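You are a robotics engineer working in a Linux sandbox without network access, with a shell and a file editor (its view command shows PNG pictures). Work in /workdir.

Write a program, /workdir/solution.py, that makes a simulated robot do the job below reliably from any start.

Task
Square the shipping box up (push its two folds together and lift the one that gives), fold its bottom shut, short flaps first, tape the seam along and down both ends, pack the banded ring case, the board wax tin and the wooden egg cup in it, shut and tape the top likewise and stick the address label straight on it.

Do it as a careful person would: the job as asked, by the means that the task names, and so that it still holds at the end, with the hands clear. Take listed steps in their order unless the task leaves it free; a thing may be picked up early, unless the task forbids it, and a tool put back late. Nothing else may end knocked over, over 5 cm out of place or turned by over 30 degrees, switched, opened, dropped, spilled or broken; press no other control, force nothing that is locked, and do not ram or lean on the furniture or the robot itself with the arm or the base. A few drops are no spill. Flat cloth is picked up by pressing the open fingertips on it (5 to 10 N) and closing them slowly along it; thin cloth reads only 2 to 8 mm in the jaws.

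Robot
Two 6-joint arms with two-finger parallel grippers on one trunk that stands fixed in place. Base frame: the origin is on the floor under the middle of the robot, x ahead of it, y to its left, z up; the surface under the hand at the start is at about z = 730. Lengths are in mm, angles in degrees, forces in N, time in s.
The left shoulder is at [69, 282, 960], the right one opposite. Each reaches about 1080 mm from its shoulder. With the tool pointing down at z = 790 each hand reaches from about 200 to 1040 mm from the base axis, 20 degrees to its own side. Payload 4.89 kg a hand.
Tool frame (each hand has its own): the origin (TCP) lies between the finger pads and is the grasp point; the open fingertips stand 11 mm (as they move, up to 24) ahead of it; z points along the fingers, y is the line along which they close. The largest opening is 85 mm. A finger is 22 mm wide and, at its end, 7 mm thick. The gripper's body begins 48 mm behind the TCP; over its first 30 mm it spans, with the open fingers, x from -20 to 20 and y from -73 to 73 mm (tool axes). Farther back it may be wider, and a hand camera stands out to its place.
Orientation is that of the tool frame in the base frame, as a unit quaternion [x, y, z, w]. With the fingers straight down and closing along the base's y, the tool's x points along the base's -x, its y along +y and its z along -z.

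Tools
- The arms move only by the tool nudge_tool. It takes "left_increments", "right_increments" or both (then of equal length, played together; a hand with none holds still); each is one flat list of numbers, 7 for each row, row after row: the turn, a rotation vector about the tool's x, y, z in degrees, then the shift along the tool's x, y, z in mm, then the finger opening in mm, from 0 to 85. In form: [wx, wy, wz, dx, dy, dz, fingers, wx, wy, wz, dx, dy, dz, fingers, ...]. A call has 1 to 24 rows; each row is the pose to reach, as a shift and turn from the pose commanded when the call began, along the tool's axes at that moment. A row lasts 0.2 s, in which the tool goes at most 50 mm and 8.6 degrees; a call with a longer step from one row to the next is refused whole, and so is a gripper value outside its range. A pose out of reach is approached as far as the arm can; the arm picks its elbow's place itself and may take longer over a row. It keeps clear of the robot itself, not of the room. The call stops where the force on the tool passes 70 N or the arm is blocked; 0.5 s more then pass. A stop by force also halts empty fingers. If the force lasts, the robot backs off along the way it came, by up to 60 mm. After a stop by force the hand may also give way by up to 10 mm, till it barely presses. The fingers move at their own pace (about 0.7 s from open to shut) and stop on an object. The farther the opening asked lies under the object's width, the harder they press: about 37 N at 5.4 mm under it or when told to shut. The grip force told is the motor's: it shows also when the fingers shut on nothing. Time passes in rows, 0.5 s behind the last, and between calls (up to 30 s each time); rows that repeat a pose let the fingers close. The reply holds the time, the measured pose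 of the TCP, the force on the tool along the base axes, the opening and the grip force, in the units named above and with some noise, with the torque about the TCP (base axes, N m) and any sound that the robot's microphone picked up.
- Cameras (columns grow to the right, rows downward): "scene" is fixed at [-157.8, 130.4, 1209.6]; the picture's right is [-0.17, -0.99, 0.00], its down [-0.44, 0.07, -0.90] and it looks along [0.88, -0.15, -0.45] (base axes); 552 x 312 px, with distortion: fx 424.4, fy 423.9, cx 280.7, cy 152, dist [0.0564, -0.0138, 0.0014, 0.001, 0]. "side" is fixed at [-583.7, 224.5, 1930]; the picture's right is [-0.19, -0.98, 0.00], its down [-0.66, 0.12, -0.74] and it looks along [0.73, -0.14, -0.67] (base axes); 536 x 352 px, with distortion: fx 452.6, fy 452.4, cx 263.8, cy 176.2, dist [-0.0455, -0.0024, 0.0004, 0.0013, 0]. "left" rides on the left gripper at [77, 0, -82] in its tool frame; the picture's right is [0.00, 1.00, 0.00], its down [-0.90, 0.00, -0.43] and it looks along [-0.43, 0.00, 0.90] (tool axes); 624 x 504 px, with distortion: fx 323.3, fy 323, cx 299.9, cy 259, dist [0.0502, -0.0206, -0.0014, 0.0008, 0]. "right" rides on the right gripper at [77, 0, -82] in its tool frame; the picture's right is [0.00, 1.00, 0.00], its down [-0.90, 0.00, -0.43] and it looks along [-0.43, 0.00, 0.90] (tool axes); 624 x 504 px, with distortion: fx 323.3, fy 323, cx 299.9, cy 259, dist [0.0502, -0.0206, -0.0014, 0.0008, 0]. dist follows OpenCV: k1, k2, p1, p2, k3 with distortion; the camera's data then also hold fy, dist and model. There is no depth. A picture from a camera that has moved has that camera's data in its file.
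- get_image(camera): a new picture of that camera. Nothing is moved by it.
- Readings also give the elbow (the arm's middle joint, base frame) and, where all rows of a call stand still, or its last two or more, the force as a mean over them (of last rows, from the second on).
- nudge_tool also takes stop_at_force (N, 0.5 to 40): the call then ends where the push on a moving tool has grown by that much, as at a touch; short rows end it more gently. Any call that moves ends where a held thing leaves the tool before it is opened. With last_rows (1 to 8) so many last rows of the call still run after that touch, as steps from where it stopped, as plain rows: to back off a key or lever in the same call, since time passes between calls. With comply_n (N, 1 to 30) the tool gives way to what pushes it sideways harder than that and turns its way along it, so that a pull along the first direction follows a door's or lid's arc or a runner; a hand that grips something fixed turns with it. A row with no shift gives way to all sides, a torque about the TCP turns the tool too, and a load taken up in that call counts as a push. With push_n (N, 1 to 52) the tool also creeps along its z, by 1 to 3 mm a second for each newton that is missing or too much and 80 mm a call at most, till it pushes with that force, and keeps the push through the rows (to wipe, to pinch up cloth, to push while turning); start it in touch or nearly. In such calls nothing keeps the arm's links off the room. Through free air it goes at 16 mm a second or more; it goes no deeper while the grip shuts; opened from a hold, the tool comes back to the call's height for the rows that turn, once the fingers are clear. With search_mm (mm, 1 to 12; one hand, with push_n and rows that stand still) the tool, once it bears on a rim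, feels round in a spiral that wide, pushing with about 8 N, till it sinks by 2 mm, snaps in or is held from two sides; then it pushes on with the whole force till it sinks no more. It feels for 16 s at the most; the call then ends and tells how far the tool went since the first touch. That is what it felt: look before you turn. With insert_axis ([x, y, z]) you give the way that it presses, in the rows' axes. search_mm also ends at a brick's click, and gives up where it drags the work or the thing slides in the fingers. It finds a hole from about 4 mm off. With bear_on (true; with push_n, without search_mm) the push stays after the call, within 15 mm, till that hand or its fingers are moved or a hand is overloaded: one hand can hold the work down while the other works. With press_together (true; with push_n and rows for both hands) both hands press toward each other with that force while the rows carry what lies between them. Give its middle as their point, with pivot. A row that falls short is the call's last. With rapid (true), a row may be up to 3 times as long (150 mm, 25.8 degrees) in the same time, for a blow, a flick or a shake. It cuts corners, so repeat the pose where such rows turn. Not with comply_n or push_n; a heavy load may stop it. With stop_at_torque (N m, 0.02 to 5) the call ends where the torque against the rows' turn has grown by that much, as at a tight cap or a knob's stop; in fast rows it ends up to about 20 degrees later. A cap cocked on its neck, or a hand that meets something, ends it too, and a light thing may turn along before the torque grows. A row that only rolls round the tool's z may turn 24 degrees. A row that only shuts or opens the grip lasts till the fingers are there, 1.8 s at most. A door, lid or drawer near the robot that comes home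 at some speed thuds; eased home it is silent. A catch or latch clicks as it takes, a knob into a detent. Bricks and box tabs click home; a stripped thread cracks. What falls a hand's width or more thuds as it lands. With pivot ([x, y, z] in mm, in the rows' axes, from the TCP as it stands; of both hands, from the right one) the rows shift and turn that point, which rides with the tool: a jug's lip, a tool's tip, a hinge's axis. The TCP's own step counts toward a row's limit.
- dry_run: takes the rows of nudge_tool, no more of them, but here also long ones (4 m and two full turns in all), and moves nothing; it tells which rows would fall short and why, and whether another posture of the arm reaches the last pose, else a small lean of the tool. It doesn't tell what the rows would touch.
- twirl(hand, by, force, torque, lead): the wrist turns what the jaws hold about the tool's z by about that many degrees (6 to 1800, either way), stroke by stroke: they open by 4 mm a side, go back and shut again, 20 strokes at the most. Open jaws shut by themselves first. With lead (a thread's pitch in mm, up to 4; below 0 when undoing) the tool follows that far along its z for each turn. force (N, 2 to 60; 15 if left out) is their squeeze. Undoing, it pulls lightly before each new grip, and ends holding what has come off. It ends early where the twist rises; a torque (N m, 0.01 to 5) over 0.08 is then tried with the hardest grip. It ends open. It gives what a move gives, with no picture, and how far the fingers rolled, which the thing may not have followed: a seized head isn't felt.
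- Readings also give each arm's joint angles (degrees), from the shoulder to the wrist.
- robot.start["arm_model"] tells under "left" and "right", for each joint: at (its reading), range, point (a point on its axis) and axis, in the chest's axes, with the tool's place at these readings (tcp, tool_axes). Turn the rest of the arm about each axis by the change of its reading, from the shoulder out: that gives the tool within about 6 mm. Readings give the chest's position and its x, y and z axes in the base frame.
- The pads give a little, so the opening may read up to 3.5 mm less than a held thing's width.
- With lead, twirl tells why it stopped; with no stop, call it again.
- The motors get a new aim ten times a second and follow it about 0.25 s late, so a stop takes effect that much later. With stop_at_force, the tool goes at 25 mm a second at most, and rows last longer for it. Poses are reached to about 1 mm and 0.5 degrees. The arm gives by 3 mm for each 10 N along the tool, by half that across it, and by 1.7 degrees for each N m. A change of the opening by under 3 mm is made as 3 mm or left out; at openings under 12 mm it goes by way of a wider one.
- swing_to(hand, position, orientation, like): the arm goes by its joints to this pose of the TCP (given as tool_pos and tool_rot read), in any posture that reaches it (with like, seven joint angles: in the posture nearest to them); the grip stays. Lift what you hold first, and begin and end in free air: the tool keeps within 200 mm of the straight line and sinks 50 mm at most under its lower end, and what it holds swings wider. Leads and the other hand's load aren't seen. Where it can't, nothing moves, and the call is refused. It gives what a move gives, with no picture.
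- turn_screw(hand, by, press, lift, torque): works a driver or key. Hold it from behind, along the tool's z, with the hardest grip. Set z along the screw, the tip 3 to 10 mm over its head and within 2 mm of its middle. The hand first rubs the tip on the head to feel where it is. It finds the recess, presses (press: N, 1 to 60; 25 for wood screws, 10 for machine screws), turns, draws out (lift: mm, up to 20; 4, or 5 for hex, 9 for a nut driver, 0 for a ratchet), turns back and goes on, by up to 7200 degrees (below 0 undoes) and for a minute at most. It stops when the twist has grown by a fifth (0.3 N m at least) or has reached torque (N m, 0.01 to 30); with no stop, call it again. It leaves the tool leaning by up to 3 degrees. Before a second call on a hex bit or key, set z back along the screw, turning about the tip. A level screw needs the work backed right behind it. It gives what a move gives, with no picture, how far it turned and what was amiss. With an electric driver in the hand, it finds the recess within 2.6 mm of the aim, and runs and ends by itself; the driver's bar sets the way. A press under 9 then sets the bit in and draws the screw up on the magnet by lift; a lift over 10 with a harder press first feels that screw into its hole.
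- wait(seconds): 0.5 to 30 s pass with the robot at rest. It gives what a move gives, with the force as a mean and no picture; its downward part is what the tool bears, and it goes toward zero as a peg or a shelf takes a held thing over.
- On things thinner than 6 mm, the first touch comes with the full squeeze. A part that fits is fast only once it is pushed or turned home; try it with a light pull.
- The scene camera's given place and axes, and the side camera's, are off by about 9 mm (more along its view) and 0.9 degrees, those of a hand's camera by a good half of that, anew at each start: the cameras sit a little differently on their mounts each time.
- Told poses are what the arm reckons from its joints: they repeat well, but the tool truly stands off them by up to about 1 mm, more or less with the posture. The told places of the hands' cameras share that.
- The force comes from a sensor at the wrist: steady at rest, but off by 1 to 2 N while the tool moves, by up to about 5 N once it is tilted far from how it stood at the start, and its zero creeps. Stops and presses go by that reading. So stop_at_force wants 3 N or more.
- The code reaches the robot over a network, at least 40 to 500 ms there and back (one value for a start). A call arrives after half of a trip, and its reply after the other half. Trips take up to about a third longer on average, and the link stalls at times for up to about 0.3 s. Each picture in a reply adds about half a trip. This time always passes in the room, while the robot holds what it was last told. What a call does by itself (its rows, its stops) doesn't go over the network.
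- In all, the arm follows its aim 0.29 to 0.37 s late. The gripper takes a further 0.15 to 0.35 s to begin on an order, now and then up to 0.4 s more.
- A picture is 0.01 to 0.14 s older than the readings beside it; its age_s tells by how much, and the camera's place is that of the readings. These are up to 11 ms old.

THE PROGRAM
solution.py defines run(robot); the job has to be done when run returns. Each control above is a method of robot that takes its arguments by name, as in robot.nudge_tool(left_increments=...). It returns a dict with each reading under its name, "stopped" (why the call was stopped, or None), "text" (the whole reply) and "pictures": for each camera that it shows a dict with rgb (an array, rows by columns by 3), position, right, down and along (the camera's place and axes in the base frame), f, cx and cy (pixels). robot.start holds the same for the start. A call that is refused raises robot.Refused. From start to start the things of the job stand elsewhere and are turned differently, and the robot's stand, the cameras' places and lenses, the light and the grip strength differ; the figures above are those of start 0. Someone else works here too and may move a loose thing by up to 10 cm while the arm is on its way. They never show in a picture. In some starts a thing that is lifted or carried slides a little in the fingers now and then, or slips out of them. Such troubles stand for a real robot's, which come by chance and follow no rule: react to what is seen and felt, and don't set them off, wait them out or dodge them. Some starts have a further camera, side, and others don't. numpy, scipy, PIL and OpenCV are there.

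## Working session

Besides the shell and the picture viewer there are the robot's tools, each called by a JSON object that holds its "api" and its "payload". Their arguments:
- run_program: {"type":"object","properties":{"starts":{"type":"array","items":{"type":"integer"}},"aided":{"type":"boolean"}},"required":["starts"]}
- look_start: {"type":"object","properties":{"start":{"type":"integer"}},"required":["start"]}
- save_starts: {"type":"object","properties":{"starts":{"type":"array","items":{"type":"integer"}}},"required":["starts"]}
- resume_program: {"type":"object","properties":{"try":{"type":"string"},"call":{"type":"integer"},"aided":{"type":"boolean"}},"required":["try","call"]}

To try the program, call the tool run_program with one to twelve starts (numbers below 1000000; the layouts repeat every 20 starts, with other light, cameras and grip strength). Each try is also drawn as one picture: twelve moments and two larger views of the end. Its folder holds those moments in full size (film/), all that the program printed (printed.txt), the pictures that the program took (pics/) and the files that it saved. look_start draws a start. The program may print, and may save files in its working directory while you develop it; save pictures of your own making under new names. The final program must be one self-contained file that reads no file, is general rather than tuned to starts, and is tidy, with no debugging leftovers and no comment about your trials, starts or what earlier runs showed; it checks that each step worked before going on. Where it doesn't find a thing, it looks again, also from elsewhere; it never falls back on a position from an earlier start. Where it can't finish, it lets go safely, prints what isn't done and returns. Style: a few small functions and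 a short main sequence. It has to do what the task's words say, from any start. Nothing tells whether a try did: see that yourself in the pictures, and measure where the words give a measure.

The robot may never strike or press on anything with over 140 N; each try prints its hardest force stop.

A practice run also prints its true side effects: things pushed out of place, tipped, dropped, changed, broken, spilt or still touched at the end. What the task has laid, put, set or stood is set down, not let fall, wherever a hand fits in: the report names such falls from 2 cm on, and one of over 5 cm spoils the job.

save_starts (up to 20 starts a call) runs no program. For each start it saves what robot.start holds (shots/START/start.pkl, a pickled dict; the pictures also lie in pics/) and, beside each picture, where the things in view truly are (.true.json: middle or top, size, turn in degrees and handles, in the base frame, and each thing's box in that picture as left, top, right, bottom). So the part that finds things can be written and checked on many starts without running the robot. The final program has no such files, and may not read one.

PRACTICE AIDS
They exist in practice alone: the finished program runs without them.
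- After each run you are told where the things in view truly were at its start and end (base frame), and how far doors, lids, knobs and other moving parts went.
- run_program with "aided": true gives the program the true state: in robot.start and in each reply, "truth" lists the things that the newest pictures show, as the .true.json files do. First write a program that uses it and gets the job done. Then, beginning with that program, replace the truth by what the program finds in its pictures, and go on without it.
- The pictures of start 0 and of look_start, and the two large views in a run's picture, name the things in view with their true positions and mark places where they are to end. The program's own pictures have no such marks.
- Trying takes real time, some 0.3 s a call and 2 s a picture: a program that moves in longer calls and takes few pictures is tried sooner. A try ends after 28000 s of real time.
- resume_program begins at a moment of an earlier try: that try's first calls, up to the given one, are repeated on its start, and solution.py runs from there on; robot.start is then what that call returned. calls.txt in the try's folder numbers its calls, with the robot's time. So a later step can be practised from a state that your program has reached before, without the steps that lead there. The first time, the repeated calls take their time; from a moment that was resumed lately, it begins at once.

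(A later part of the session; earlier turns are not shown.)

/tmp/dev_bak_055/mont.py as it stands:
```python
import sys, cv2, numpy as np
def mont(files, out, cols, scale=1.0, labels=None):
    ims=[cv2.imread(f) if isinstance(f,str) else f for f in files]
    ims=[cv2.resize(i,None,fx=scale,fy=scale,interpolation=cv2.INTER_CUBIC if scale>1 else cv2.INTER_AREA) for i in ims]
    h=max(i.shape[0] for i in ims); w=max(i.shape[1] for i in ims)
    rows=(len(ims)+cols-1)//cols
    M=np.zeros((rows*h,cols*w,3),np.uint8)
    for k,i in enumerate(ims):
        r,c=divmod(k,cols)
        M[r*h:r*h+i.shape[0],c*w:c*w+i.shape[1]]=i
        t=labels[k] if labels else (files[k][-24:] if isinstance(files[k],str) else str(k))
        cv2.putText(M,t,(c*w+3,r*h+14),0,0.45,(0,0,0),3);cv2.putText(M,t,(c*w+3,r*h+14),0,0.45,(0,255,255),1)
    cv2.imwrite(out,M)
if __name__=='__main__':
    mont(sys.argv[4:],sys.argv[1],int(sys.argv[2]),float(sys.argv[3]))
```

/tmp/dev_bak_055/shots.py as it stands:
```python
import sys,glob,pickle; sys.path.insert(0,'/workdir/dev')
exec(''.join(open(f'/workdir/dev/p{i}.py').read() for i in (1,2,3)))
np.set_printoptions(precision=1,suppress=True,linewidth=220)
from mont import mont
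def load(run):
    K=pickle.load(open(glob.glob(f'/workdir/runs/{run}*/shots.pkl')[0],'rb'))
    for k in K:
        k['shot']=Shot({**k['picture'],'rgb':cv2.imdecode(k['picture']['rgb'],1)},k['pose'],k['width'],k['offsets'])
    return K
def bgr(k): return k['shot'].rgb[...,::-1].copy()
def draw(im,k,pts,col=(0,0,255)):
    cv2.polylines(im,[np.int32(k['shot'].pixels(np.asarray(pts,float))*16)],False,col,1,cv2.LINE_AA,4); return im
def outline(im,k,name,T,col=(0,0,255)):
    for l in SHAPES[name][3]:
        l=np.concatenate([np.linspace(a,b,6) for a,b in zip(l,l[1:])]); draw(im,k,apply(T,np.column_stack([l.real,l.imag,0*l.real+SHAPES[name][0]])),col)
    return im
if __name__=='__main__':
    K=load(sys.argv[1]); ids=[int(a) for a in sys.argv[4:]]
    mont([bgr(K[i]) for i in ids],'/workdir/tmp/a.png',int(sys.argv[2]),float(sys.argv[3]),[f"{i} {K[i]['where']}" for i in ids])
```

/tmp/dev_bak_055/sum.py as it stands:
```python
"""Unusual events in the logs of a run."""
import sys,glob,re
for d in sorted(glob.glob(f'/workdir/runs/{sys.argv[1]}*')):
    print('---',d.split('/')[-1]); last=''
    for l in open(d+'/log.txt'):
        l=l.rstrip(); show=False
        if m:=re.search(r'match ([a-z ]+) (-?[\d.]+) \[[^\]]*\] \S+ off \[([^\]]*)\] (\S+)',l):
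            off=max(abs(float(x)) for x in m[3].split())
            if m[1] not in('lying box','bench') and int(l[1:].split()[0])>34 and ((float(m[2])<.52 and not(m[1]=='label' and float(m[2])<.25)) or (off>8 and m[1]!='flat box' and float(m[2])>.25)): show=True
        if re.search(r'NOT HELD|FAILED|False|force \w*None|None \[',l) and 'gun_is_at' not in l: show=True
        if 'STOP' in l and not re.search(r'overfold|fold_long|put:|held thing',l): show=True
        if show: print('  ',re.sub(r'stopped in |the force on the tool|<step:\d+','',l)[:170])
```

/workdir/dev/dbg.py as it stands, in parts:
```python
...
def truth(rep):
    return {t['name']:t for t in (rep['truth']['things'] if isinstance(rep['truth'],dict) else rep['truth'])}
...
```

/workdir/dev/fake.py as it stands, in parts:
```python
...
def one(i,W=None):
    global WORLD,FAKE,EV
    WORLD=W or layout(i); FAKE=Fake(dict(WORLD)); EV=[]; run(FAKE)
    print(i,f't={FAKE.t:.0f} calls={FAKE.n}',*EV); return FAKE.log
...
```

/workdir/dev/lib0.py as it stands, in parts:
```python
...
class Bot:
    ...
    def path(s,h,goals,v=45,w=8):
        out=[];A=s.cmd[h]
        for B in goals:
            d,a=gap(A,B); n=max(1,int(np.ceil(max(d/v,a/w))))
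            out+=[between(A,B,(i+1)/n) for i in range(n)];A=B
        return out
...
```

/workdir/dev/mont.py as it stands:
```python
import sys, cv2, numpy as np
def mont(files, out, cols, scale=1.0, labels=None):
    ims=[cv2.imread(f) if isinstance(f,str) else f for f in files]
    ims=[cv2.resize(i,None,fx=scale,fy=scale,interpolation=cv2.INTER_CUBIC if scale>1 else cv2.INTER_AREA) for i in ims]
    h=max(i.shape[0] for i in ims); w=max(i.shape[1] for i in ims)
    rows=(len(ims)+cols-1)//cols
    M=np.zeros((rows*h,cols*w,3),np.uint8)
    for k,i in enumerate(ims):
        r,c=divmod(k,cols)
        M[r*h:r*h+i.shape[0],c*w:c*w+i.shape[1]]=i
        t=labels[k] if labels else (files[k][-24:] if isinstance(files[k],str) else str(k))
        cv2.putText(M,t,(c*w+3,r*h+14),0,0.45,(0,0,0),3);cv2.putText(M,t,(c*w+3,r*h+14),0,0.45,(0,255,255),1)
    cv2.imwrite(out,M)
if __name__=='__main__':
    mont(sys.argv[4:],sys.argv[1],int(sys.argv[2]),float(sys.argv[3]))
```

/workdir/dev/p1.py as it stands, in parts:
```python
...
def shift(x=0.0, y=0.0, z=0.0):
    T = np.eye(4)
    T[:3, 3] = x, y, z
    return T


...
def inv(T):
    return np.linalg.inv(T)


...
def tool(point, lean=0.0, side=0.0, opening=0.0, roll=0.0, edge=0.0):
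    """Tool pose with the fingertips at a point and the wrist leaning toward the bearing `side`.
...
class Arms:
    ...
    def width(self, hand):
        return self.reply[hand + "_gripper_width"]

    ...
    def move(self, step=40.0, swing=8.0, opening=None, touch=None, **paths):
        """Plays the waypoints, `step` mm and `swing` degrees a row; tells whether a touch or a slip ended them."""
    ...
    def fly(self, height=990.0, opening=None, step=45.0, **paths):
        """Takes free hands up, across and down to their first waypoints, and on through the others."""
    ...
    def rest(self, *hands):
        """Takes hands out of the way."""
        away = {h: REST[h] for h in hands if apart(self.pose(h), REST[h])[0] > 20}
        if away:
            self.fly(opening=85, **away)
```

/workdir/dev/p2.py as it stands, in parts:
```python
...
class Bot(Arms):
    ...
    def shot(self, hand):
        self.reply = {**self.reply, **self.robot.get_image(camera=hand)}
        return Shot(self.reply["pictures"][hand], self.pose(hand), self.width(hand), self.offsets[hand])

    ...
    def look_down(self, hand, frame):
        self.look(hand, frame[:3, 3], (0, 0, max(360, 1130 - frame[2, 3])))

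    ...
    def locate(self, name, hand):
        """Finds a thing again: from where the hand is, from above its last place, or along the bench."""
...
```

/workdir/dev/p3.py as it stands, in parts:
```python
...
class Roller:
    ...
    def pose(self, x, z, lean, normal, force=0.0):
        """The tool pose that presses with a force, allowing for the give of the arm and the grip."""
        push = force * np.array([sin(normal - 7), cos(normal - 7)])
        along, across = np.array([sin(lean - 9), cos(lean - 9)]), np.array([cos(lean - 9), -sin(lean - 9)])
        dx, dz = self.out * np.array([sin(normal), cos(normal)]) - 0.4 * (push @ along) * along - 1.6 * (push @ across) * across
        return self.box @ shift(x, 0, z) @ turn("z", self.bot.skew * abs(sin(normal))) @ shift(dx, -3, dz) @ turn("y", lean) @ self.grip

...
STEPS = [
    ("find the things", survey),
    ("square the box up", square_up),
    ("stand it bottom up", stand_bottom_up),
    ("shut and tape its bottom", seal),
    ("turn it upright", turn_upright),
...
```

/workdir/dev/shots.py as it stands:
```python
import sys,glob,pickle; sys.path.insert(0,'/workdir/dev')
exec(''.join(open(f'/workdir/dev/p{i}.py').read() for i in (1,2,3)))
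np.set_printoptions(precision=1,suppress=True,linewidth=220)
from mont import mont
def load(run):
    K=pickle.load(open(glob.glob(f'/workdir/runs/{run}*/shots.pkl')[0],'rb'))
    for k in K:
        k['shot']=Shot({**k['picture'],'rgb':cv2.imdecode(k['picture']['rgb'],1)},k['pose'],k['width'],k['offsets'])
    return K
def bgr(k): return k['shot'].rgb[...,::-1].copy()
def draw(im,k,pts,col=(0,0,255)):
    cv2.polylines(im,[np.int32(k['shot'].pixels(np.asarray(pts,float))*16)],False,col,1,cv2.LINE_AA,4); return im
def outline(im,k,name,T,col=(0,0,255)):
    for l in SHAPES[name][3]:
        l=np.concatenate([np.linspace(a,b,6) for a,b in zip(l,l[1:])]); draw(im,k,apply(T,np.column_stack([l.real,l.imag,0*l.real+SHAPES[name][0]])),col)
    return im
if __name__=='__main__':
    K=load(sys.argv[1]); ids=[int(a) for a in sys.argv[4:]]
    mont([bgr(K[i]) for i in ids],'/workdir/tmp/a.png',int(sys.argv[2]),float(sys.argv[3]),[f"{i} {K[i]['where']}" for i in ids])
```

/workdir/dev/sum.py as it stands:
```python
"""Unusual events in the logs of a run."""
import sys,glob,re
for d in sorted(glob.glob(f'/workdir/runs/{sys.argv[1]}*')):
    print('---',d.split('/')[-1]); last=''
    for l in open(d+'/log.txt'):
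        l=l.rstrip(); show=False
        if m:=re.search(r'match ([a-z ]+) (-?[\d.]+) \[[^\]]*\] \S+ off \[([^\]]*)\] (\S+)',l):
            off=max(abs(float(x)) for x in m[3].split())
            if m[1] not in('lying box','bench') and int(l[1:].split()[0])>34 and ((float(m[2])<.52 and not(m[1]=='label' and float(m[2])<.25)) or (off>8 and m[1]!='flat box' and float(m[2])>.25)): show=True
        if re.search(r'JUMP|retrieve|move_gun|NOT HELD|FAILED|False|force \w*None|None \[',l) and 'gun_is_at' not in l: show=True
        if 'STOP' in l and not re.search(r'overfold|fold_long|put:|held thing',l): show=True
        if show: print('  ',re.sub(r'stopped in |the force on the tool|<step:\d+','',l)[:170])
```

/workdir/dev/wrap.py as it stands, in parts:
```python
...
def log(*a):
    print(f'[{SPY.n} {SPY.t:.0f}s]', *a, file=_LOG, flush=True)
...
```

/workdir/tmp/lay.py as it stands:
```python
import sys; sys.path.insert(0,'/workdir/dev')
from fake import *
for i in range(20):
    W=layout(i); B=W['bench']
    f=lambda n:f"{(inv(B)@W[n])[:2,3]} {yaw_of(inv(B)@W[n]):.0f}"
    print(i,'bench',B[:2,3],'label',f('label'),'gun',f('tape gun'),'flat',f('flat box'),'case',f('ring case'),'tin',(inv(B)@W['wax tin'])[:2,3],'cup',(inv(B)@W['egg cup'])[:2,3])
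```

```bash
cd /workdir; python dev/sum.py 062; grep -A40 "===== 7" runs/062_start118/log.txt | cut -c1-170; grep -A30 "===== 7" runs/059_start10/log.txt | cut -c1-170; ls runs/062_start118/pics | tail -14
```

```text
--- 062_start100
   [155 354s] match shut box 0.50 [579.1 -81.8 841.5] 149.1 off [-4.3  5.7] 1.4
   [377 868s] match shut box 0.48 [576.2 -83.8 777. ] 147.2 off [-1.3  3.7] 1.4
--- 062_start101
--- 062_start102
   [379 892s] match shut box 0.48 [ 608.7 -192.3  777. ] 147.8 off [-1.3  5.7] 0.5
--- 062_start104
   [341 810s]   JUMP wooden egg cup [586.0, -209.0, 756.0] -> [577.0, -200.0, 756.0] -43.0 hand 130 fold_short_flaps:912<seal:1173
--- 062_start110
   [36 72s] match ring case 0.59 [ 894.4 -328.1  730. ] -17.6 off [ 226.5 -158.5] 27.7
   [36 72s] match wax tin 0.62 [705.5  68.2 730. ] -45.3 off [-188.  -14.] 0.0
   [36 72s] match egg cup 0.59 [552.   59.7 730. ] -45.3 off [-290. -129.] 0.0
   [193 412s] > move_gun
   [407 892s] match shut box 0.45 [677.1 -45.8 777. ] 147.2 off [-1.3  2.7] 0.5
   [470 1044s] match shut box 0.50 [675.  -44.8 777. ] -32.8 off [-2.3 -0.3] 0.0
   [473 1047s] match shut box 0.50 [675.4 -45.4 777. ] -32.8 off [ 0.7 -0.3] 0.0
   [485 1074s] match label 0.31 [713.6 272.6 730. ] 44.7 off [34.2 27.2] -0.0
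   [503 1135s] match label 0.48 [690.5 -16.8 748. ] -32.8 off [-2.8  0.2] 0.0
--- 062_start111
   [309 707s]   NOT HELD right 50 45.6 46 pick:624<pack:692
   [309 707s]   NOT HELD right 50 45.6 46 pick:625<pack:692
   [450 1049s] return_gun:1104<lay_tape:1147 STOP row 12 (right hand):  changed by as mu [1.  3.5]
   [479 1104s] match label 0.27 [553.1 129.6 730. ] 39.3 off [33.2 28.2] 0.7
--- 062_start113
   [390 806s] match shut box 0.48 [ 541.7 -117.9  777. ] 145.3 off [-3.3  1.7] -0.9
--- 062_start115
   [41 83s]   NOT HELD right 76 71.9 72 pick:624<park:655
   [41 83s]   NOT HELD right 76 71.9 72 pick:625<park:655
   [45 87s] match ring case 0.78 [ 750.6 -328.5  730. ] -81.2 off [-9.5 13.5] 21.4
   [194 446s]   JUMP red tape gun [811.0, -275.0, 830.0] -> [889.0, -259.0, 759.0] 66.0 hand 127 return_gun:1104<fetch_gun:1119
   [194 446s] return_gun:1104<fetch_gun:1119 STOP row 12 (right hand):  changed by as mu [7.2 4.1]
   [200 454s] match tape gun 0.67 [ 886.2 -256.6  730. ] 65.6 off [98.1  4.1] -0.7
   [245 569s]   JUMP shipping box [504.0, -243.0, 841.0] -> [417.0, -190.0, 841.0] -36.0 hand 341 return_gun:1103<lay_tape:1147
   [247 571s]   NOT HELD right 25 0.0 0 return_gun:1103<lay_tape:1147
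   [247 571s]   NOT HELD right 25 0.0 0 return_gun:1105<lay_tape:1147
   [247 571s] > retrieve_gun
   [252 579s] match tape gun 0.70 [ 865.7 -332.3  730. ] 157.7 off [ 77.1 -25.9] 157.7
   [255 584s] match tape gun 0.70 [ 864.7 -332.3  730. ] 157.7 off [ 76.1 -25.9] 157.7
   [255 584s] > move_gun
   [277 630s] match shut box 0.60 [ 460.2 -139.   841.5] -36.0 off [-94.3  -0.3] -4.7
   [436 981s] match shut box 0.50 [ 538.  -186.2  777. ] 147.3 off [-1.3  3.7] 0.0
--- 062_start116
--- 062_start118
   [351 808s]   NOT HELD left 46 42.3 42 grasp:193<pick:623
   [355 812s] match egg cup 0.48 [391.3  16.  730. ] -150.0 off [-23.  86.] 0.0
   [413 945s]   NOT HELD right 25 0.0 0 fetch_gun:1115<lay_tape:1127
   [413 945s]   NOT HELD right 25 0.0 0 fetch_gun:1116<lay_tape:1127
   [413 945s]   NOT HELD right 25 0.0 0 return_gun:1099<fetch_gun:1119
   [413 945s]   NOT HELD right 25 0.0 0 return_gun:1105<fetch_gun:1119
   [413 945s] > retrieve_gun
   [418 952s] match tape gun 0.69 [ 897.  -254.2  730. ] 46.3 off [56.1 15.1] 46.3
   [421 957s] match tape gun 0.69 [ 897.  -255.2  730. ] 46.3 off [56.1 14.1] 46.3
   [421 957s] > move_gun
   [534 1223s] FAILED Trouble('the label did not come off the feeder') step:1367 stick_label:1211 wrapped:1320 peel_label:1204
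[499 1150s] ===== 7 stick the label on
[502 1152s]   pic 54 T [608.0, -26.0, 777.0] -33.0 90 bbf=90 btf=90 bw=93 fbf=90 ftf=90 lbf=90 ltf=90 lw=87 rbf=90 rtf=90 rw=87
[502 1152s] match shut box 0.63 [573.4 -84.1 777. ] -33.5 off [-0.3 -0.3] -0.0
[504 1158s] > peel_label
[507 1162s]   pic 55 T [608.0, -26.0, 777.0] -33.0 90 bbf=90 btf=90 bw=93 fbf=90 ftf=90 lbf=90 ltf=90 lw=87 rbf=90 rtf=90 rw=87
[507 1162s] match label 0.77 [588.7 178.4 730. ] 47.7 off [2.2 0.2] -0.0
[514 1180s]   pic 56 T [608.0, -26.0, 777.0] -33.0 90 bbf=90 btf=90 bw=93 fbf=90 ftf=90 lbf=90 ltf=90 lw=87 rbf=90 rtf=90 rw=87
[514 1180s] match label 0.75 [587.3 177.2 730. ] 47.7 off [-1.8  0.2] -0.0
[517 1184s]   pic 57 T [608.0, -26.0, 777.0] -33.0 90 bbf=90 btf=90 bw=93 fbf=90 ftf=90 lbf=90 ltf=90 lw=87 rbf=90 rtf=90 rw=87
[517 1184s] match label 0.77 [588.7 178.7 730. ] 47.7 off [0.2 0.2] -0.0
[524 1202s]   pic 58 T [608.0, -26.0, 777.0] -33.0 90 bbf=90 btf=90 bw=93 fbf=90 ftf=90 lbf=90 ltf=90 lw=87 rbf=90 rtf=90 rw=87
[524 1202s] match label 0.74 [587.3 177.5 730. ] 47.7 off [-1.8  0.2] -0.0
[527 1206s]   pic 59 T [608.0, -26.0, 777.0] -33.0 90 bbf=90 btf=90 bw=93 fbf=90 ftf=90 lbf=90 ltf=90 lw=87 rbf=90 rtf=90 rw=87
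[527 1206s] match label 0.78 [589.4 178.3 730. ] 47.7 off [ 0.2 -0.8] -0.0
[534 1223s]   pic 60 T [608.0, -26.0, 777.0] -33.0 90 bbf=90 btf=90 bw=93 fbf=90 ftf=90 lbf=90 ltf=90 lw=87 rbf=90 rtf=90 rw=87
[534 1223s] match label 0.76 [588.1 177.1 730. ] 47.7 off [-1.8  0.2] -0.0
[534 1223s] FAILED Trouble('the label did not come off the feeder') step:1367 stick_label:1211 wrapped:1320 peel_label:1204
[471 1018s] ===== 7 stick the label on
[474 1020s]   pic 48 T [713.0, 10.0, 777.0] -33.0 90 bbf=90 btf=90 bw=93 fbf=90 ftf=90 lbf=90 ltf=90 lw=87 rbf=90 rtf=90 rw=87
[474 1020s] match shut box 0.64 [679.1 -46.8 777. ] -33.0 off [-0.3 -0.3] 0.0
[476 1025s] > peel_label
[479 1029s]   pic 49 T [713.0, 10.0, 777.0] -33.0 90 bbf=90 btf=90 bw=93 fbf=90 ftf=90 lbf=90 ltf=90 lw=87 rbf=90 rtf=90 rw=87
[479 1029s] match label 0.87 [707.9 229.  730. ] 45.0 off [0.2 0.2] -0.0
[483 1037s]   TRUE address label [707.0, 228.0, 805.0] -> [715.0, 239.0, 805.0] -44.0 tilt 0
[486 1045s]   pic 50 T [713.0, 10.0, 777.0] -33.0 90 bbf=90 btf=90 bw=93 fbf=90 ftf=90 lbf=90 ltf=90 lw=87 rbf=90 rtf=90 rw=87
[486 1045s] match label 0.83 [715.  239.2 730. ] 46.3 off [12.2  2.2] 1.3
[489 1049s]   pic 51 T [713.0, 10.0, 777.0] -33.0 90 bbf=90 btf=90 bw=93 fbf=90 ftf=90 lbf=90 ltf=90 lw=87 rbf=90 rtf=90 rw=87
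[489 1049s] match label 0.87 [715.  239.2 730. ] 46.3 off [12.2  2.2] 1.3
[493 1058s]   TRUE address label [715.0, 239.0, 805.0] -> [717.0, 241.0, 814.0] -44.0 tilt 0
[494 1060s]   TRUE address label [717.0, 241.0, 814.0] -> [721.0, 245.0, 826.0] -44.0 tilt 0
[495 1065s]   TRUE address label [721.0, 245.0, 826.0] -> [704.0, 229.0, 935.0] -44.0 tilt 67
[496 1065s]   pic 52 T [713.0, 10.0, 777.0] -33.0 90 bbf=90 btf=90 bw=93 fbf=90 ftf=90 lbf=90 ltf=90 lw=87 rbf=90 rtf=90 rw=87
[496 1065s] match label 0.21 [712.8 273.4 730. ] 46.3 off [23.2 25.2] 0.0
[497 1070s]   TRUE address label [704.0, 229.0, 935.0] -> [733.0, -42.0, 936.0] -123.0 tilt 66
[498 1076s]   TRUE address label [733.0, -42.0, 936.0] -> [713.0, -29.0, 872.0] -123.0 tilt 40
[499 1080s]   TRUE address label [713.0, -29.0, 872.0] -> [699.0, -20.0, 835.0] -123.0 tilt 0
[503 1094s] stick_label:1179<step:1327 STOP stopped in row 3 (right hand): the held thing left the tool; the comma [1.2 0.6] 
[509 1108s] stick_label:1183<step:1327 STOP stopped in row 5 (right hand): the held thing left the tool; the comma [2.2 0.7] 
[517 1129s]   pic 53 T [711.0, 9.0, 777.0] -33.0 90 bbf=90 btf=90 bw=93 fbf=90 ftf=90 lbf=90 ltf=90 lw=87 rbf=90 rtf=90 rw=87
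[517 1129s] match label 0.73 [694.5 -19.6 748. ] -33.0 off [-1.8 -0.8] 0.0
559_right.json
559_right.png
564_left.json
564_left.png
572_left.json
572_left.png
575_left.json
575_left.png
582_left.json
582_left.png
585_left.json
585_left.png
592_left.json
592_left.png
```

```bash
cd /workdir; cat tmp/v.py; python tmp/v.py 3 0.7 062_start118:564_left 062_start118:572_left 062_start118:575_left 062_start118:592_left;  sed -n '/^\[185 /,/^\[277 /p' runs/062_start115/log.txt | grep -v "pic \|feel" | cut -c1-190 | tail -42
```

```text
import sys; sys.path.insert(0,'/workdir/dev')
from shots import *
ims=[];lab=[]
for a in sys.argv[3:]:
    r,i=a.split(':'); K=load(r); k=K[int(i)]; ims.append(bgr(k)); lab.append(f"{r[4:]} {i} {k['where'][:22]}")
mont(ims,'/workdir/tmp/a.png',int(sys.argv[1]),float(sys.argv[2]),lab)
[194 446s]   TRUE red tape gun [811.0, -275.0, 830.0] -> [889.0, -259.0, 759.0] 66.0 tilt 0
[194 446s]   JUMP red tape gun [811.0, -275.0, 830.0] -> [889.0, -259.0, 759.0] 66.0 hand 127 return_gun:1104<fetch_gun:1119
[194 446s] return_gun:1104<fetch_gun:1119 STOP stopped in row 12 (right hand): the force on the tool changed by as mu [7.2 4.1] 
[197 450s] > take_gun
[200 454s] match tape gun 0.67 [ 886.2 -256.6  730. ] 65.6 off [98.1  4.1] -0.7
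[202 459s] > gun_is_at
[203 459s] match hub 0.76 [ 893.9 -223.9  730. ] 65.6 off [-2. -2.] -0.0
[203 459s] < gun_is_at True
[206 470s]   TRUE red tape gun [887.0, -258.0, 759.0] -> [784.0, -356.0, 872.0] 66.0 tilt 65
[207 476s]   TRUE red tape gun [784.0, -356.0, 872.0] -> [762.0, -327.0, 925.0] 148.0 tilt 89
[208 477s]   TRUE red tape gun [762.0, -327.0, 925.0] -> [751.0, -320.0, 936.0] 148.0 tilt 89
[208 477s] > gun_is_at
[209 477s] match hub 0.71 [ 762.  -292.5  903.8] 145.4 off [-2. -2.] 0.0
[209 477s] < gun_is_at True
[211 482s]   TRUE red tape gun [751.0, -320.0, 937.0] -> [721.0, -302.0, 939.0] 149.0 tilt 89
[215 492s]   TRUE red tape gun [719.0, -301.0, 942.0] -> [704.0, -291.0, 1015.0] 150.0 tilt 89
[216 497s]   TRUE red tape gun [704.0, -291.0, 1015.0] -> [664.0, -262.0, 1043.0] -55.0 tilt 89
[217 500s]   TRUE red tape gun [664.0, -262.0, 1043.0] -> [646.0, -251.0, 1048.0] -39.0 tilt 89
[223 507s]   TRUE red tape gun [645.0, -251.0, 1048.0] -> [625.0, -239.0, 1048.0] -38.0 tilt 89
[227 521s]   TRUE red tape gun [625.0, -239.0, 1048.0] -> [492.0, -158.0, 1051.0] -33.0 tilt 89
[228 524s]   TRUE red tape gun [492.0, -158.0, 1051.0] -> [433.0, -122.0, 1047.0] -34.0 tilt 89
[229 530s]   TRUE red tape gun [433.0, -122.0, 1047.0] -> [381.0, -86.0, 1020.0] -35.0 tilt 89
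[230 533s]   TRUE red tape gun [381.0, -86.0, 1020.0] -> [361.0, -73.0, 998.0] -35.0 tilt 89
[237 544s]   TRUE red tape gun [364.0, -75.0, 992.0] -> [364.0, -76.0, 939.0] -35.0 tilt 89
[238 548s]   TRUE red tape gun [364.0, -76.0, 939.0] -> [278.0, -23.0, 952.0] -35.0 tilt 89
[242 558s] > return_gun
[243 558s] match hub 0.65 [320.9 -16.4 939.1] -33.8 off [-1. -2.] -0.0
[244 564s]   TRUE red tape gun [278.0, -23.0, 951.0] -> [553.0, -74.0, 1077.0] -85.0 tilt 66
[245 569s]   TRUE red tape gun [553.0, -74.0, 1077.0] -> [868.0, -330.0, 759.0] 158.0 tilt 0
[245 569s]   JUMP shipping box [504.0, -243.0, 841.0] -> [417.0, -190.0, 841.0] -36.0 hand 341 return_gun:1103<lay_tape:1147
[245 569s] return_gun:1103<lay_tape:1147 STOP stopped in row 22 (right hand): the held thing left the tool; the comm [0.5 2.3] 
[247 571s]   NOT HELD right 25 0.0 0 return_gun:1103<lay_tape:1147
[247 571s]   NOT HELD right 25 0.0 0 return_gun:1105<lay_tape:1147
[247 571s] > retrieve_gun
[252 579s] match tape gun 0.70 [ 865.7 -332.3  730. ] 157.7 off [ 77.1 -25.9] 157.7
[255 584s] match tape gun 0.70 [ 864.7 -332.3  730. ] 157.7 off [ 76.1 -25.9] 157.7
[255 584s] > move_gun
[260 601s]   TRUE red tape gun [867.0, -333.0, 759.0] -> [888.0, -258.0, 795.0] 66.0 tilt 15
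[261 605s]   TRUE red tape gun [888.0, -258.0, 795.0] -> [887.0, -261.0, 759.0] 65.0 tilt 0
[266 612s] match tape gun 0.75 [ 885.7 -257.4  730. ] 65.2 off [-0.9  0.1] -0.4
[266 612s] > taped
[274 627s] < taped TrueTraceback (most recent call last):
  File "/workdir/tmp/v.py", line 5, in <module>
    r,i=a.split(':'); K=load(r); k=K[int(i)]; ims.append(bgr(k)); lab.append(f"{r[4:]} {i} {k['where'][:22]}")
                                     ~~~^^^
ValueError: invalid literal for int() with base 10: '564_left'
```

```bash
cd /workdir; python tmp/v.py 3 0.7 062_start118:55 062_start118:56 062_start118:60 059_start10:49 059_start10:50 059_start10:52;  sed -n '/^\[18[0-9] /,/^\[194 /p' runs/062_start115/log.txt | grep -v "pic \|feel" | cut -c1-190 | head -14; ls runs/062_start115/film runs/062_start118/film
```

```text
[181 405s] match tape gun 0.74 [ 850.5 -348.1  730. ] 66.3 off [3.1 0.1] 2.6
[184 416s] > gun_is_at
[185 416s] match hub 0.75 [ 857.4 -316.2  730. ] 66.3 off [-3. -2.] 0.0
[185 416s] < gun_is_at True
[188 427s]   TRUE red tape gun [851.0, -351.0, 759.0] -> [778.0, -357.0, 875.0] 60.0 tilt 89
[189 432s]   TRUE red tape gun [778.0, -357.0, 875.0] -> [752.0, -320.0, 940.0] 149.0 tilt 89
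[189 432s] > gun_is_at
[190 432s] match hub 0.73 [ 762.6 -292.   907.6] 145.9 off [-6. -3.] 0.0
[190 432s] < gun_is_at False
[190 432s] > return_gun
[191 432s] match hub 0.72 [ 762.6 -292.   907.6] 145.9 off [-6. -3.] 0.0
[192 439s]   TRUE red tape gun [752.0, -320.0, 940.0] -> [811.0, -275.0, 830.0] 73.0 tilt 66
[194 446s]   TRUE red tape gun [811.0, -275.0, 830.0] -> [889.0, -259.0, 759.0] 66.0 tilt 0
runs/062_start115/film:
00_0s.png
01_38s.png
02_94s.png
03_134s.png
04_196s.png
05_274s.png
06_427s.png
07_591s.png
08_734s.png
09_860s.png
10_1071s.png
11_1249s.png

runs/062_start118/film:
00_0s.png
01_35s.png
02_85s.png
03_140s.png
04_198s.png
05_288s.png
06_399s.png
07_559s.png
08_730s.png
09_902s.png
10_1057s.png
11_1233s.png
```

View /workdir/tmp/a.png

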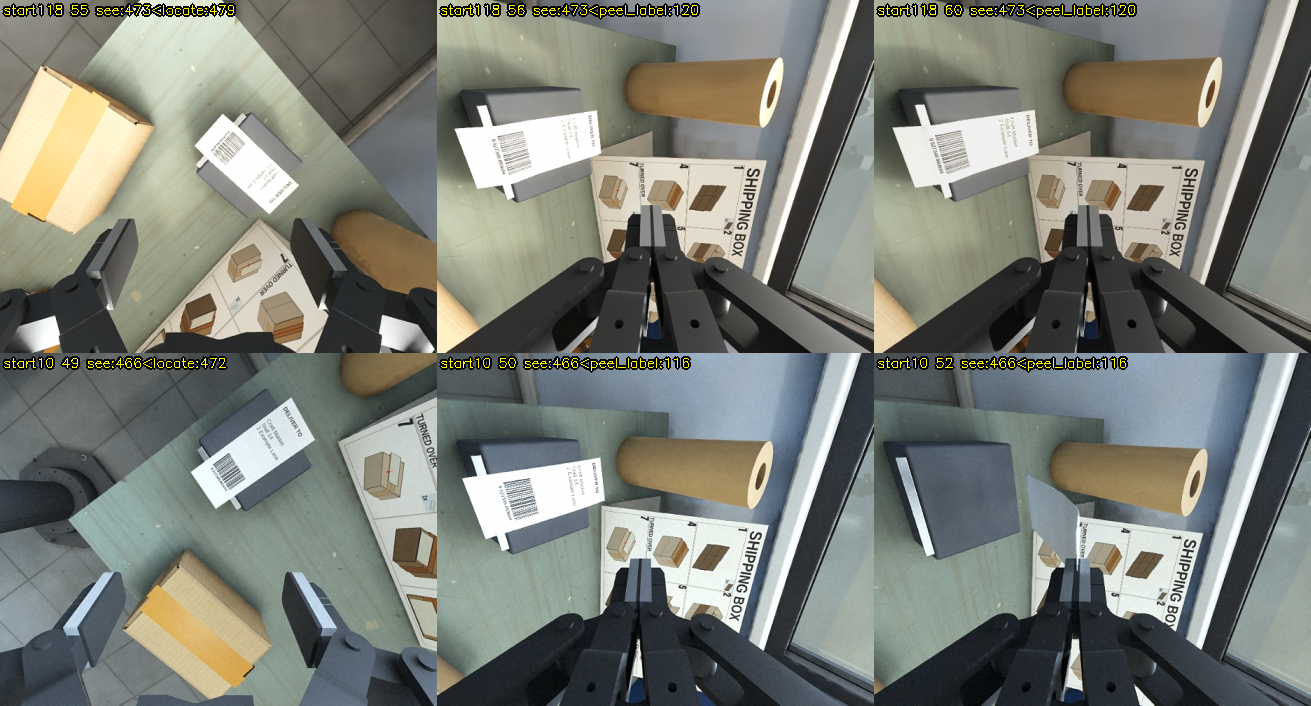

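```bash
cd /workdir; cat > tmp/x3.py <<'E'
def _t(bot):
    bot.rest('right')
    tab = lambda x, z: bot.places["label"] @ tool((x, 0, 75 + z), 50, 180, 0, 90)
    def sh(tag):
        bot.shot('left'); L=SPY.truth.get('address label'); log(tag, bot.width('left'), (inv(bot.places['label'])@bot.pose('left')@shift(z=24.2))[:3,3], bot.reply.get('left_wrist_force'), L and {k:L[k] for k in L if k in('centre','size','tilt','yaw')})
    bot.look_down("left", bot.places["label"] @ shift(-70))
    bot.locate("label", "left")
    bot.fly(opening=40, left=[tab(-140, 110), tab(-100, 32)]); sh('before')
    bot.move(left=tab(-64, 6), step=8); sh('in')
    bot.move(left=tab(-64, 6), opening=20); sh('half')
    bot.move(left=tab(-64, 6), opening=0); sh('shut')
    bot.move(left=tab(-52, 35), step=3); sh('up')
    bot.move(left=[tab(-26, 96), tab(-40, 190)], step=8); sh('off')
STEPS[7]=('t',_t)
E
python dev/build.py from 062_start118 7 extra tmp/x3.py
```

```text
resume 062_start118 499
```

{"api": "resume_program", "payload": {"try": "062_start118", "call": 499, "aided": true}}

```text
start 118: the program ran to its end; ended at 1185 s after 20 calls; force stops 0; side effects: none; picture: runs/063_start118/film.png
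truly, at the start (base frame, mm): shipping box middle [662.0, -86.0, 732.0], turned 41.0 degrees; banded ring case middle [815.0, -169.0, 748.0], turned 37.0 degrees; shipping box inside top [688.0, -116.0, 798.0], turned 41.0 degrees; board wax tin middle [407.0, 19.0, 744.0], turned 37.0 degrees; wooden egg cup middle [497.0, 51.0, 750.0], turned -173.0 degrees; address label middle [587.0, 177.0, 805.0], turned -42.0 degrees; wrapping paper roll middle [725.0, 399.0, 855.0], turned -45.0 degrees; label feeder middle [589.0, 179.0, 767.0], turned -42.0 degrees; shipping box left bottom flap middle [689.0, -162.0, 738.0], turned to 0.0 degrees (shut 90.0, open 0.0); shipping box back top flap middle [707.0, 59.0, 740.0], turned to 0.0 degrees (shut 90.0, open 0.0); shipping box right top flap middle [733.0, 76.0, 734.0], turned to -0.0 degrees (shut 90.0, open 0.0); shipping box left wall middle [640.0, -106.0, 738.0], turned to 2.0 degrees (shut 90.0, open 0.0); shipping box front bottom flap middle [714.0, -145.0, 732.0], turned to 0.0 degrees (shut 90.0, open 0.0); packing leaflet middle [920.0, 156.0, 863.0], turned -40.0 degrees; shipping box left top flap middle [590.0, -50.0, 738.0], turned to 0.0 degrees (shut 90.0, open 0.0); shipping box back wall middle [760.0, 0.0, 740.0], turned to 178.0 degrees (shut 90.0, open 0.0)
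truly, at the end (base frame, mm): shipping box middle [608.0, -26.0, 777.0], turned -33.0 degrees; banded ring case middle [602.0, -113.0, 756.0], turned 96.0 degrees; shipping box inside top [571.0, -82.0, 738.0], turned -33.0 degrees; board wax tin middle [556.0, -34.0, 751.0], turned 41.0 degrees; wooden egg cup middle [542.0, -101.0, 756.0], turned -99.0 degrees; address label middle [588.0, 178.0, 802.0], turned -42.0 degrees; wrapping paper roll middle [725.0, 399.0, 855.0], turned -45.0 degrees; shipping box back top flap middle [558.0, -113.0, 823.0], turned to 90.3 degrees (shut 90.0, open 0.0); label feeder middle [589.0, 179.0, 767.0], turned -42.0 degrees; shipping box back wall middle [540.0, -141.0, 777.0], turned to 92.8 degrees (shut 90.0, open 0.0); shipping box right top flap middle [626.0, -120.0, 819.0], turned to 90.0 degrees (shut 90.0, open 0.0)
truly, parts that move: shipping box left bottom flap turns from 90 (shut) to 0 (open) degrees: 0 at the start, -0.1 to 117.9 on the way, 89.6 at the end; shipping box back top flap turns from 90 (shut) to 0 (open) degrees: 0 at the start, -0.8 to 91.2 on the way, 90.3 at the end; shipping box right top flap turns from 90 (shut) to 0 (open) degrees: -0 at the start, -0.1 to 116.8 on the way, 90 at the end; shipping box left wall turns from 90 (shut) to 0 (open) degrees: 2 at the start, 2 to 135 on the way, 87.2 at the end; shipping box front bottom flap turns from 90 (shut) to 0 (open) degrees: 0 at the start, 0 to 91.5 on the way, 90 at the end; shipping box left top flap turns from 90 (shut) to 0 (open) degrees: 0 at the start, 0 to 115.9 on the way, 90 at the end; shipping box back wall turns from 90 (shut) to 0 (open) degrees: 178 at the start, 45 to 178 on the way, 92.8 at the end; shipping box front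 top flap turns from 90 (shut) to 0 (open) degrees: 0 at the start, -0.6 to 90.4 on the way, 90.3 at the end
The box is packed, taped and labelled.
calls 519, 1184 s
```

```bash
cd /workdir; grep -v "pic " runs/063_start118/log.txt | cut -c1-220; python - <<'E'
import sys; sys.path.insert(0,'/workdir/dev')
from shots import *
K=load('063_start118'); print(len(K))
ims=[bgr(k)[120:400,150:450] for k in K[1:7]]
mont(ims,'/workdir/tmp/a.png',3,1.3,['before','in','half','shut','up','off'])
E
```

```text
[499 0s] ===== 7 t
[504 1159s] match label 0.78 [588.7 178.4 730. ] 47.7 off [2.2 0.2] -0.0
[507 1165s] before 40.0 [-100.5    0.3  107.9] [-2.1, 1.7, -1.2] {'centre': [588.0, 178.0, 802.0], 'size': [62.0, 160.0, 0.0], 'yaw': -42.0, 'tilt': 0}
[509 1167s] in 40.0 [-64.9  -0.3  81.9] [-2.0, 1.7, -0.9] {'centre': [588.0, 178.0, 802.0], 'size': [62.0, 160.0, 0.0], 'yaw': -42.0, 'tilt': 0}
[511 1169s] half 20.1 [-64.2  -0.5  82.2] [-2.2, 1.4, -1.4] {'centre': [588.0, 178.0, 802.0], 'size': [62.0, 160.0, 0.0], 'yaw': -42.0, 'tilt': 0}
[513 1171s] shut 0.0 [-64.2  -0.5  82.2] [-2.4, 1.4, -1.1] {'centre': [588.0, 178.0, 802.0], 'size': [62.0, 160.0, 0.0], 'yaw': -42.0, 'tilt': 0}
[515 1174s] up 0.0 [-52.5  -0.4 110.2] [-2.4, 1.7, -1.5] {'centre': [588.0, 178.0, 802.0], 'size': [62.0, 160.0, 0.0], 'yaw': -42.0, 'tilt': 0}
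[517 1180s] off 0.0 [-40.1   0.5 266.3] [-2.2, 1.8, -1.3] {'centre': [588.0, 178.0, 802.0], 'size': [62.0, 160.0, 0.0], 'yaw': -42.0, 'tilt': 0}
7
```

View /workdir/tmp/a.png

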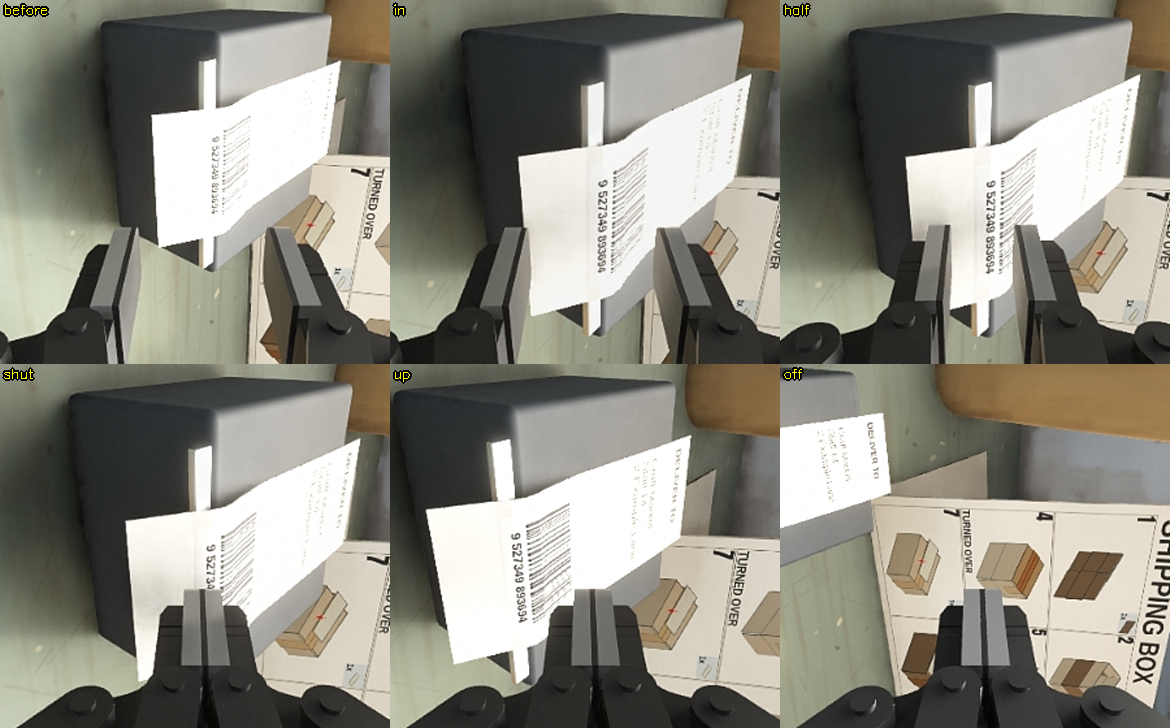

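```bash
cd /workdir; python - <<'E'
import sys,glob; sys.path.insert(0,'/workdir/dev')
from shots import *
for d in sorted(glob.glob('runs/059*')+glob.glob('runs/060*')+glob.glob('runs/062*')):
    K=load(d.split('/')[-1]); last=None; out=[]; prev=None
    for k in K:
        L=k['truth'].get('address label')
        if L and L['centre']!=last:
            if last is not None and L['centre'][2]<815: out.append(f"{prev['n']}..{k['n']}:{k['where'][-22:]}:{np.subtract(L['centre'],last)}")
            last=L['centre']
        prev=k
    b=K[-1]['places']; print(d[5:],(np.linalg.inv(b['bench'])@b['label'])[:2,3].round(),out)
E
```

```text
059_start10 [-304.  325.] ['479..486:ee:466<peel_label:1164:[ 8. 11.  0.]']
059_start15 [-284.  345.] []
059_start3 [-273.  342.] []
059_start4 [-301.  318.] []
059_start5 [-299.  313.] []
059_start6 [-273.  343.] []
059_start7 [-297.  368.] []
059_start8 [-275.  342.] []
060_start12 [-296.  319.] []
060_start13 [-281.  386.] []
060_start14 [-273.  342.] []
060_start17 [-282.  375.] []
060_start19 [-293.  350.] []
060_start4 [-301.  318.] []
060_start9 [-320.  354.] []
062_start100 [-287.  394.] []
062_start101 [-309.  298.] []
062_start102 [-281.  393.] []
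062_start104 [-301.  317.] []
062_start110 [-300.  311.] []
062_start111 [-265.  246.] []
062_start113 [-282.  383.] []
062_start115 [-281.  347.] []
062_start116 [-304.  359.] []
062_start118 [-248.  292.] ['89..119:ened:790<square_up:801:[ 1.  1. -3.]']
```

```bash
cd /workdir; awk -F'[][ ]' '$2>=30 && $2<=120' runs/062_start118/log.txt | grep -v "pic \|TRUE" | cut -c1-150 | tail -22; cat > tmp/g1.py <<'E'
import sys; sys.argv=['x']; __name__='x'
exec(open('/workdir/dev/fake.py').read())
for i in (18,11,1):
  L=one(i)
  print(sorted([(round(v),w,k) for (w,k),(v,e) in L.items() if k.startswith('label') and 'peel' not in w and v<45]))
E
python tmp/g1.py
```

```text
[54 111s] > put right 880 35
[59 123s] < put True
[61 125s] match ring case 0.70 [425.4 143.8 730. ] -135.0 off [-1.5  0.5] -0.0
[64 130s] match flat box 0.66 [710.9 -43.3 730. ] 41.4 off [-0.7 -0.7] 0.3
[64 130s] > drag_flat
[71 149s] match flat box 0.67 [ 634.7 -133.4  730. ] 41.7 off [-2.7  1.3] 0.3
[71 149s] > turn_flat -86.68187543916676
[82 180s] match flat box 0.64 [ 626.7 -125.4  730. ] -44.7 off [-0.7 11.3] -86.4
[82 180s] > drag_flat
[89 195s] match flat box 0.64 [ 637.3 -130.5  730. ] -44.7 off [-1.7  1.3] -0.0
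[89 195s] > raise_fold 30
[96 219s]   feel right [ 11.  -12.2   8.9] raise_fold:754
[100 233s] < raise_fold True
[100 233s] > overfold
[105 245s] overfold:773<square_up:800 STOP stopped in row 7 (left hand): the force on the tool changed by as much [3.  0.4] 
[109 258s] overfold:778<square_up:800 STOP stopped in row 17 (right hand): the force on the tool changed by as mu [3.6 0.9] 
[116 278s] < overfold True
[119 281s] match lying box 0.67 [592.8 -74.1 795. ] -52.1 off [-22.2   8.8] -7.4
[119 281s] match lying box 0.36 [583.  -72.8 778.6] -51.4 off [-79.2   2.8] -6.7
[119 281s] match lying box 0.35 [572.3 -70.7 757.9] -51.4 off [-115.2   -3.2] -6.7
[119 281s] ===== 2 stand it bottom up
[119 281s] > tip_over lying box open box 111.5
The box is packed, taped and labelled.
18 t=1083 calls=404 cup:r15/46>[-362.   38.] ase:r11/76>[-340.  150.] drag turn-86 gun31 gun31
[(26, 'park/park/pick', 'labelr'), (26, 'turn_flat/turn_flat/m', 'labell'), (27, 'pick/grasp/jaws', 'labelr'), (28, 'pack/pick', 'labelr'), (31, 'turn_upright/tip_over/carry', 'labell'), (37, 'park/park/put', 'labelr'), (37, 'park/put/jaws', 'labelr'), (38, 'line_up/carry/take_box', 'labell'), (39, 'stand_bottom_up/tip_over/carry', 'labell'), (42, 'park/put/fly', 'labelr'), (43, 'square_up/raise_fold', 'labell'), (44, 'make_room/park/park', 'labelr')]
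The box is packed, taped and labelled.
11 t=1086 calls=411 ase:r14/50>[260.  60.] tin:l14/56>[-252.   43.] drag gun32 gun32
[(13, 'square_up/raise_fold', 'labell'), (19, 'line_up/carry/take_box', 'labell'), (21, 'park/park/pick', 'labell'), (22, 'pack/pick', 'labell'), (24, 'pick/grasp/jaws', 'labell'), (27, 'tip_over/carry/take_box', 'labell'), (27, 'turn_upright/tip_over/carry', 'labell'), (32, 'turn_upright/line_up/carry', 'labell'), (35, 'square_up/raise_fold/fly', 'labell'), (38, 'stand_bottom_up/tip_over/carry', 'labell'), (39, 'seal/fold_short_flaps', 'labell')]
The box is packed, taped and labelled.
1 t=1014 calls=371 tin:r14/56>[-267.  148.] drag turn17 gun35 gun35
[(20, 'pack/pick', 'labell'), (20, 'pick/grasp/jaws', 'labell'), (31, 'turn_flat/turn_flat/m', 'labell'), (34, 'turn_upright/tip_over/carry', 'labell'), (44, 'park/park/pick', 'labelr')]
```

```bash
cd /workdir; python - <<'E'
import sys,glob; sys.path.insert(0,'/workdir/dev')
from shots import *
K=load('062_start118'); last=None
for i,k in enumerate(K[:22]):
    L=k['truth'].get('address label'); print(i,k['n'],k['hand'],k['where'][:30],L['centre'],L.get('box'), L is last); last=L
E
```

```text
0 5 left survey:568<step:1367 [587.0, 177.0, 805.0] None False
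1 8 left survey:568<step:1367 [587.0, 177.0, 805.0] None False
2 11 left survey:568<step:1367 [587.0, 177.0, 805.0] None False
3 14 left survey:568<step:1367 [587.0, 177.0, 805.0] None False
4 19 right survey:568<step:1367 [587.0, 177.0, 805.0] None False
5 22 right survey:568<step:1367 [587.0, 177.0, 805.0] None False
6 25 right survey:568<step:1367 [587.0, 177.0, 805.0] None False
7 28 right survey:568<step:1367 [587.0, 177.0, 805.0] None False
8 33 right see:473<locate:479 [587.0, 177.0, 805.0] None False
9 36 right see:473<locate:479 [587.0, 177.0, 805.0] None False
10 47 right see:473<locate:479 [587.0, 177.0, 805.0] None False
11 50 right see:473<locate:479 [587.0, 177.0, 805.0] None False
12 61 right see:473<locate:479 [587.0, 177.0, 805.0] None False
13 64 right see:473<locate:479 [587.0, 177.0, 805.0] None False
14 71 right see:473<locate:479 [587.0, 177.0, 805.0] None False
15 82 right see:473<locate:479 [587.0, 177.0, 805.0] None False
16 89 right see:473<locate:479 [587.0, 177.0, 805.0] None False
17 119 right find_opened:790<square_up:801 [588.0, 178.0, 802.0] None False
18 158 right see:473<locate:479 [588.0, 178.0, 802.0] None False
19 161 right see:473<locate:479 [588.0, 178.0, 802.0] None False
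20 186 right see:473<seal:1177 [588.0, 178.0, 802.0] None False
21 189 right see:473<locate:479 [588.0, 178.0, 802.0] None False
```

```bash
cd /workdir; awk -F'[][ ]' '$2>=303 && $2<=316' runs/062_start111/log.txt | grep -v "pic " | cut -c1-170; awk -F'[][ ]' '$2>=36 && $2<=46' runs/062_start115/log.txt | grep -v "pic " | cut -c1-170;  awk -F'[][ ]' '$2>=408 && $2<=414' runs/062_start118/log.txt | grep -v "pic " | cut -c1-170 | head
```

```text
[304 698s] match ring case 0.78 [ 786.1 -415.9  730. ] -150.0 off [ 0.5 -0.5] 0.0
[308 706s] pick:624<pack:692 STOP stopped in row 5 (right hand): the held thing left the tool; the comma [0.5 1. ] 
[309 707s]   feel right [-0.7 -0.1 -0.1] pick:624
[309 707s]   NOT HELD right 50 45.6 46 pick:624<pack:692
[309 707s]   NOT HELD right 50 45.6 46 pick:625<pack:692
[313 712s] match ring case 0.78 [ 788.6 -415.1  730. ] -150.0 off [-2.5  0.5] 0.0
[36 73s] match ring case 0.78 [ 735.3 -334.8  730. ] -102.7 off [0.5 0.5] 0.0
[40 81s]   TRUE banded ring case [736.0, -334.0, 749.0] -> [752.0, -329.0, 748.0] 99.0 tilt 0
[40 81s] pick:624<park:655 STOP stopped in row 5 (right hand): the held thing left the tool; the comma [0.5 0.9] 
[41 83s]   feel right [-0.5 -0.   0.5] pick:624
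[41 83s]   NOT HELD right 76 71.9 72 pick:624<park:655
[41 83s]   NOT HELD right 76 71.9 72 pick:625<park:655
[45 87s] match ring case 0.78 [ 750.6 -328.5  730. ] -81.2 off [-9.5 13.5] 21.4
[408 936s] match hub 0.76 [ 899.4 -203.5  730. ] 57.9 off [-1. -3.] -0.0
[408 936s] < gun_is_at True
[411 943s]   TRUE red tape gun [888.0, -239.0, 759.0] -> [898.0, -258.0, 759.0] 47.0 tilt 0
[411 943s] fetch_gun:1115<lay_tape:1127 STOP stopped in row 7 (right hand): the held thing left the tool; the comma [8.2 1.5] 
[413 945s]   feel right [ 1.4  0.5 -0.2] fetch_gun:1115
[413 945s]   NOT HELD right 25 0.0 0 fetch_gun:1115<lay_tape:1127
[413 945s]   NOT HELD right 25 0.0 0 fetch_gun:1116<lay_tape:1127
[413 945s] > return_gun
[413 945s]   NOT HELD right 25 0.0 0 return_gun:1099<fetch_gun:1119
[413 945s]   NOT HELD right 25 0.0 0 return_gun:1105<fetch_gun:1119
```

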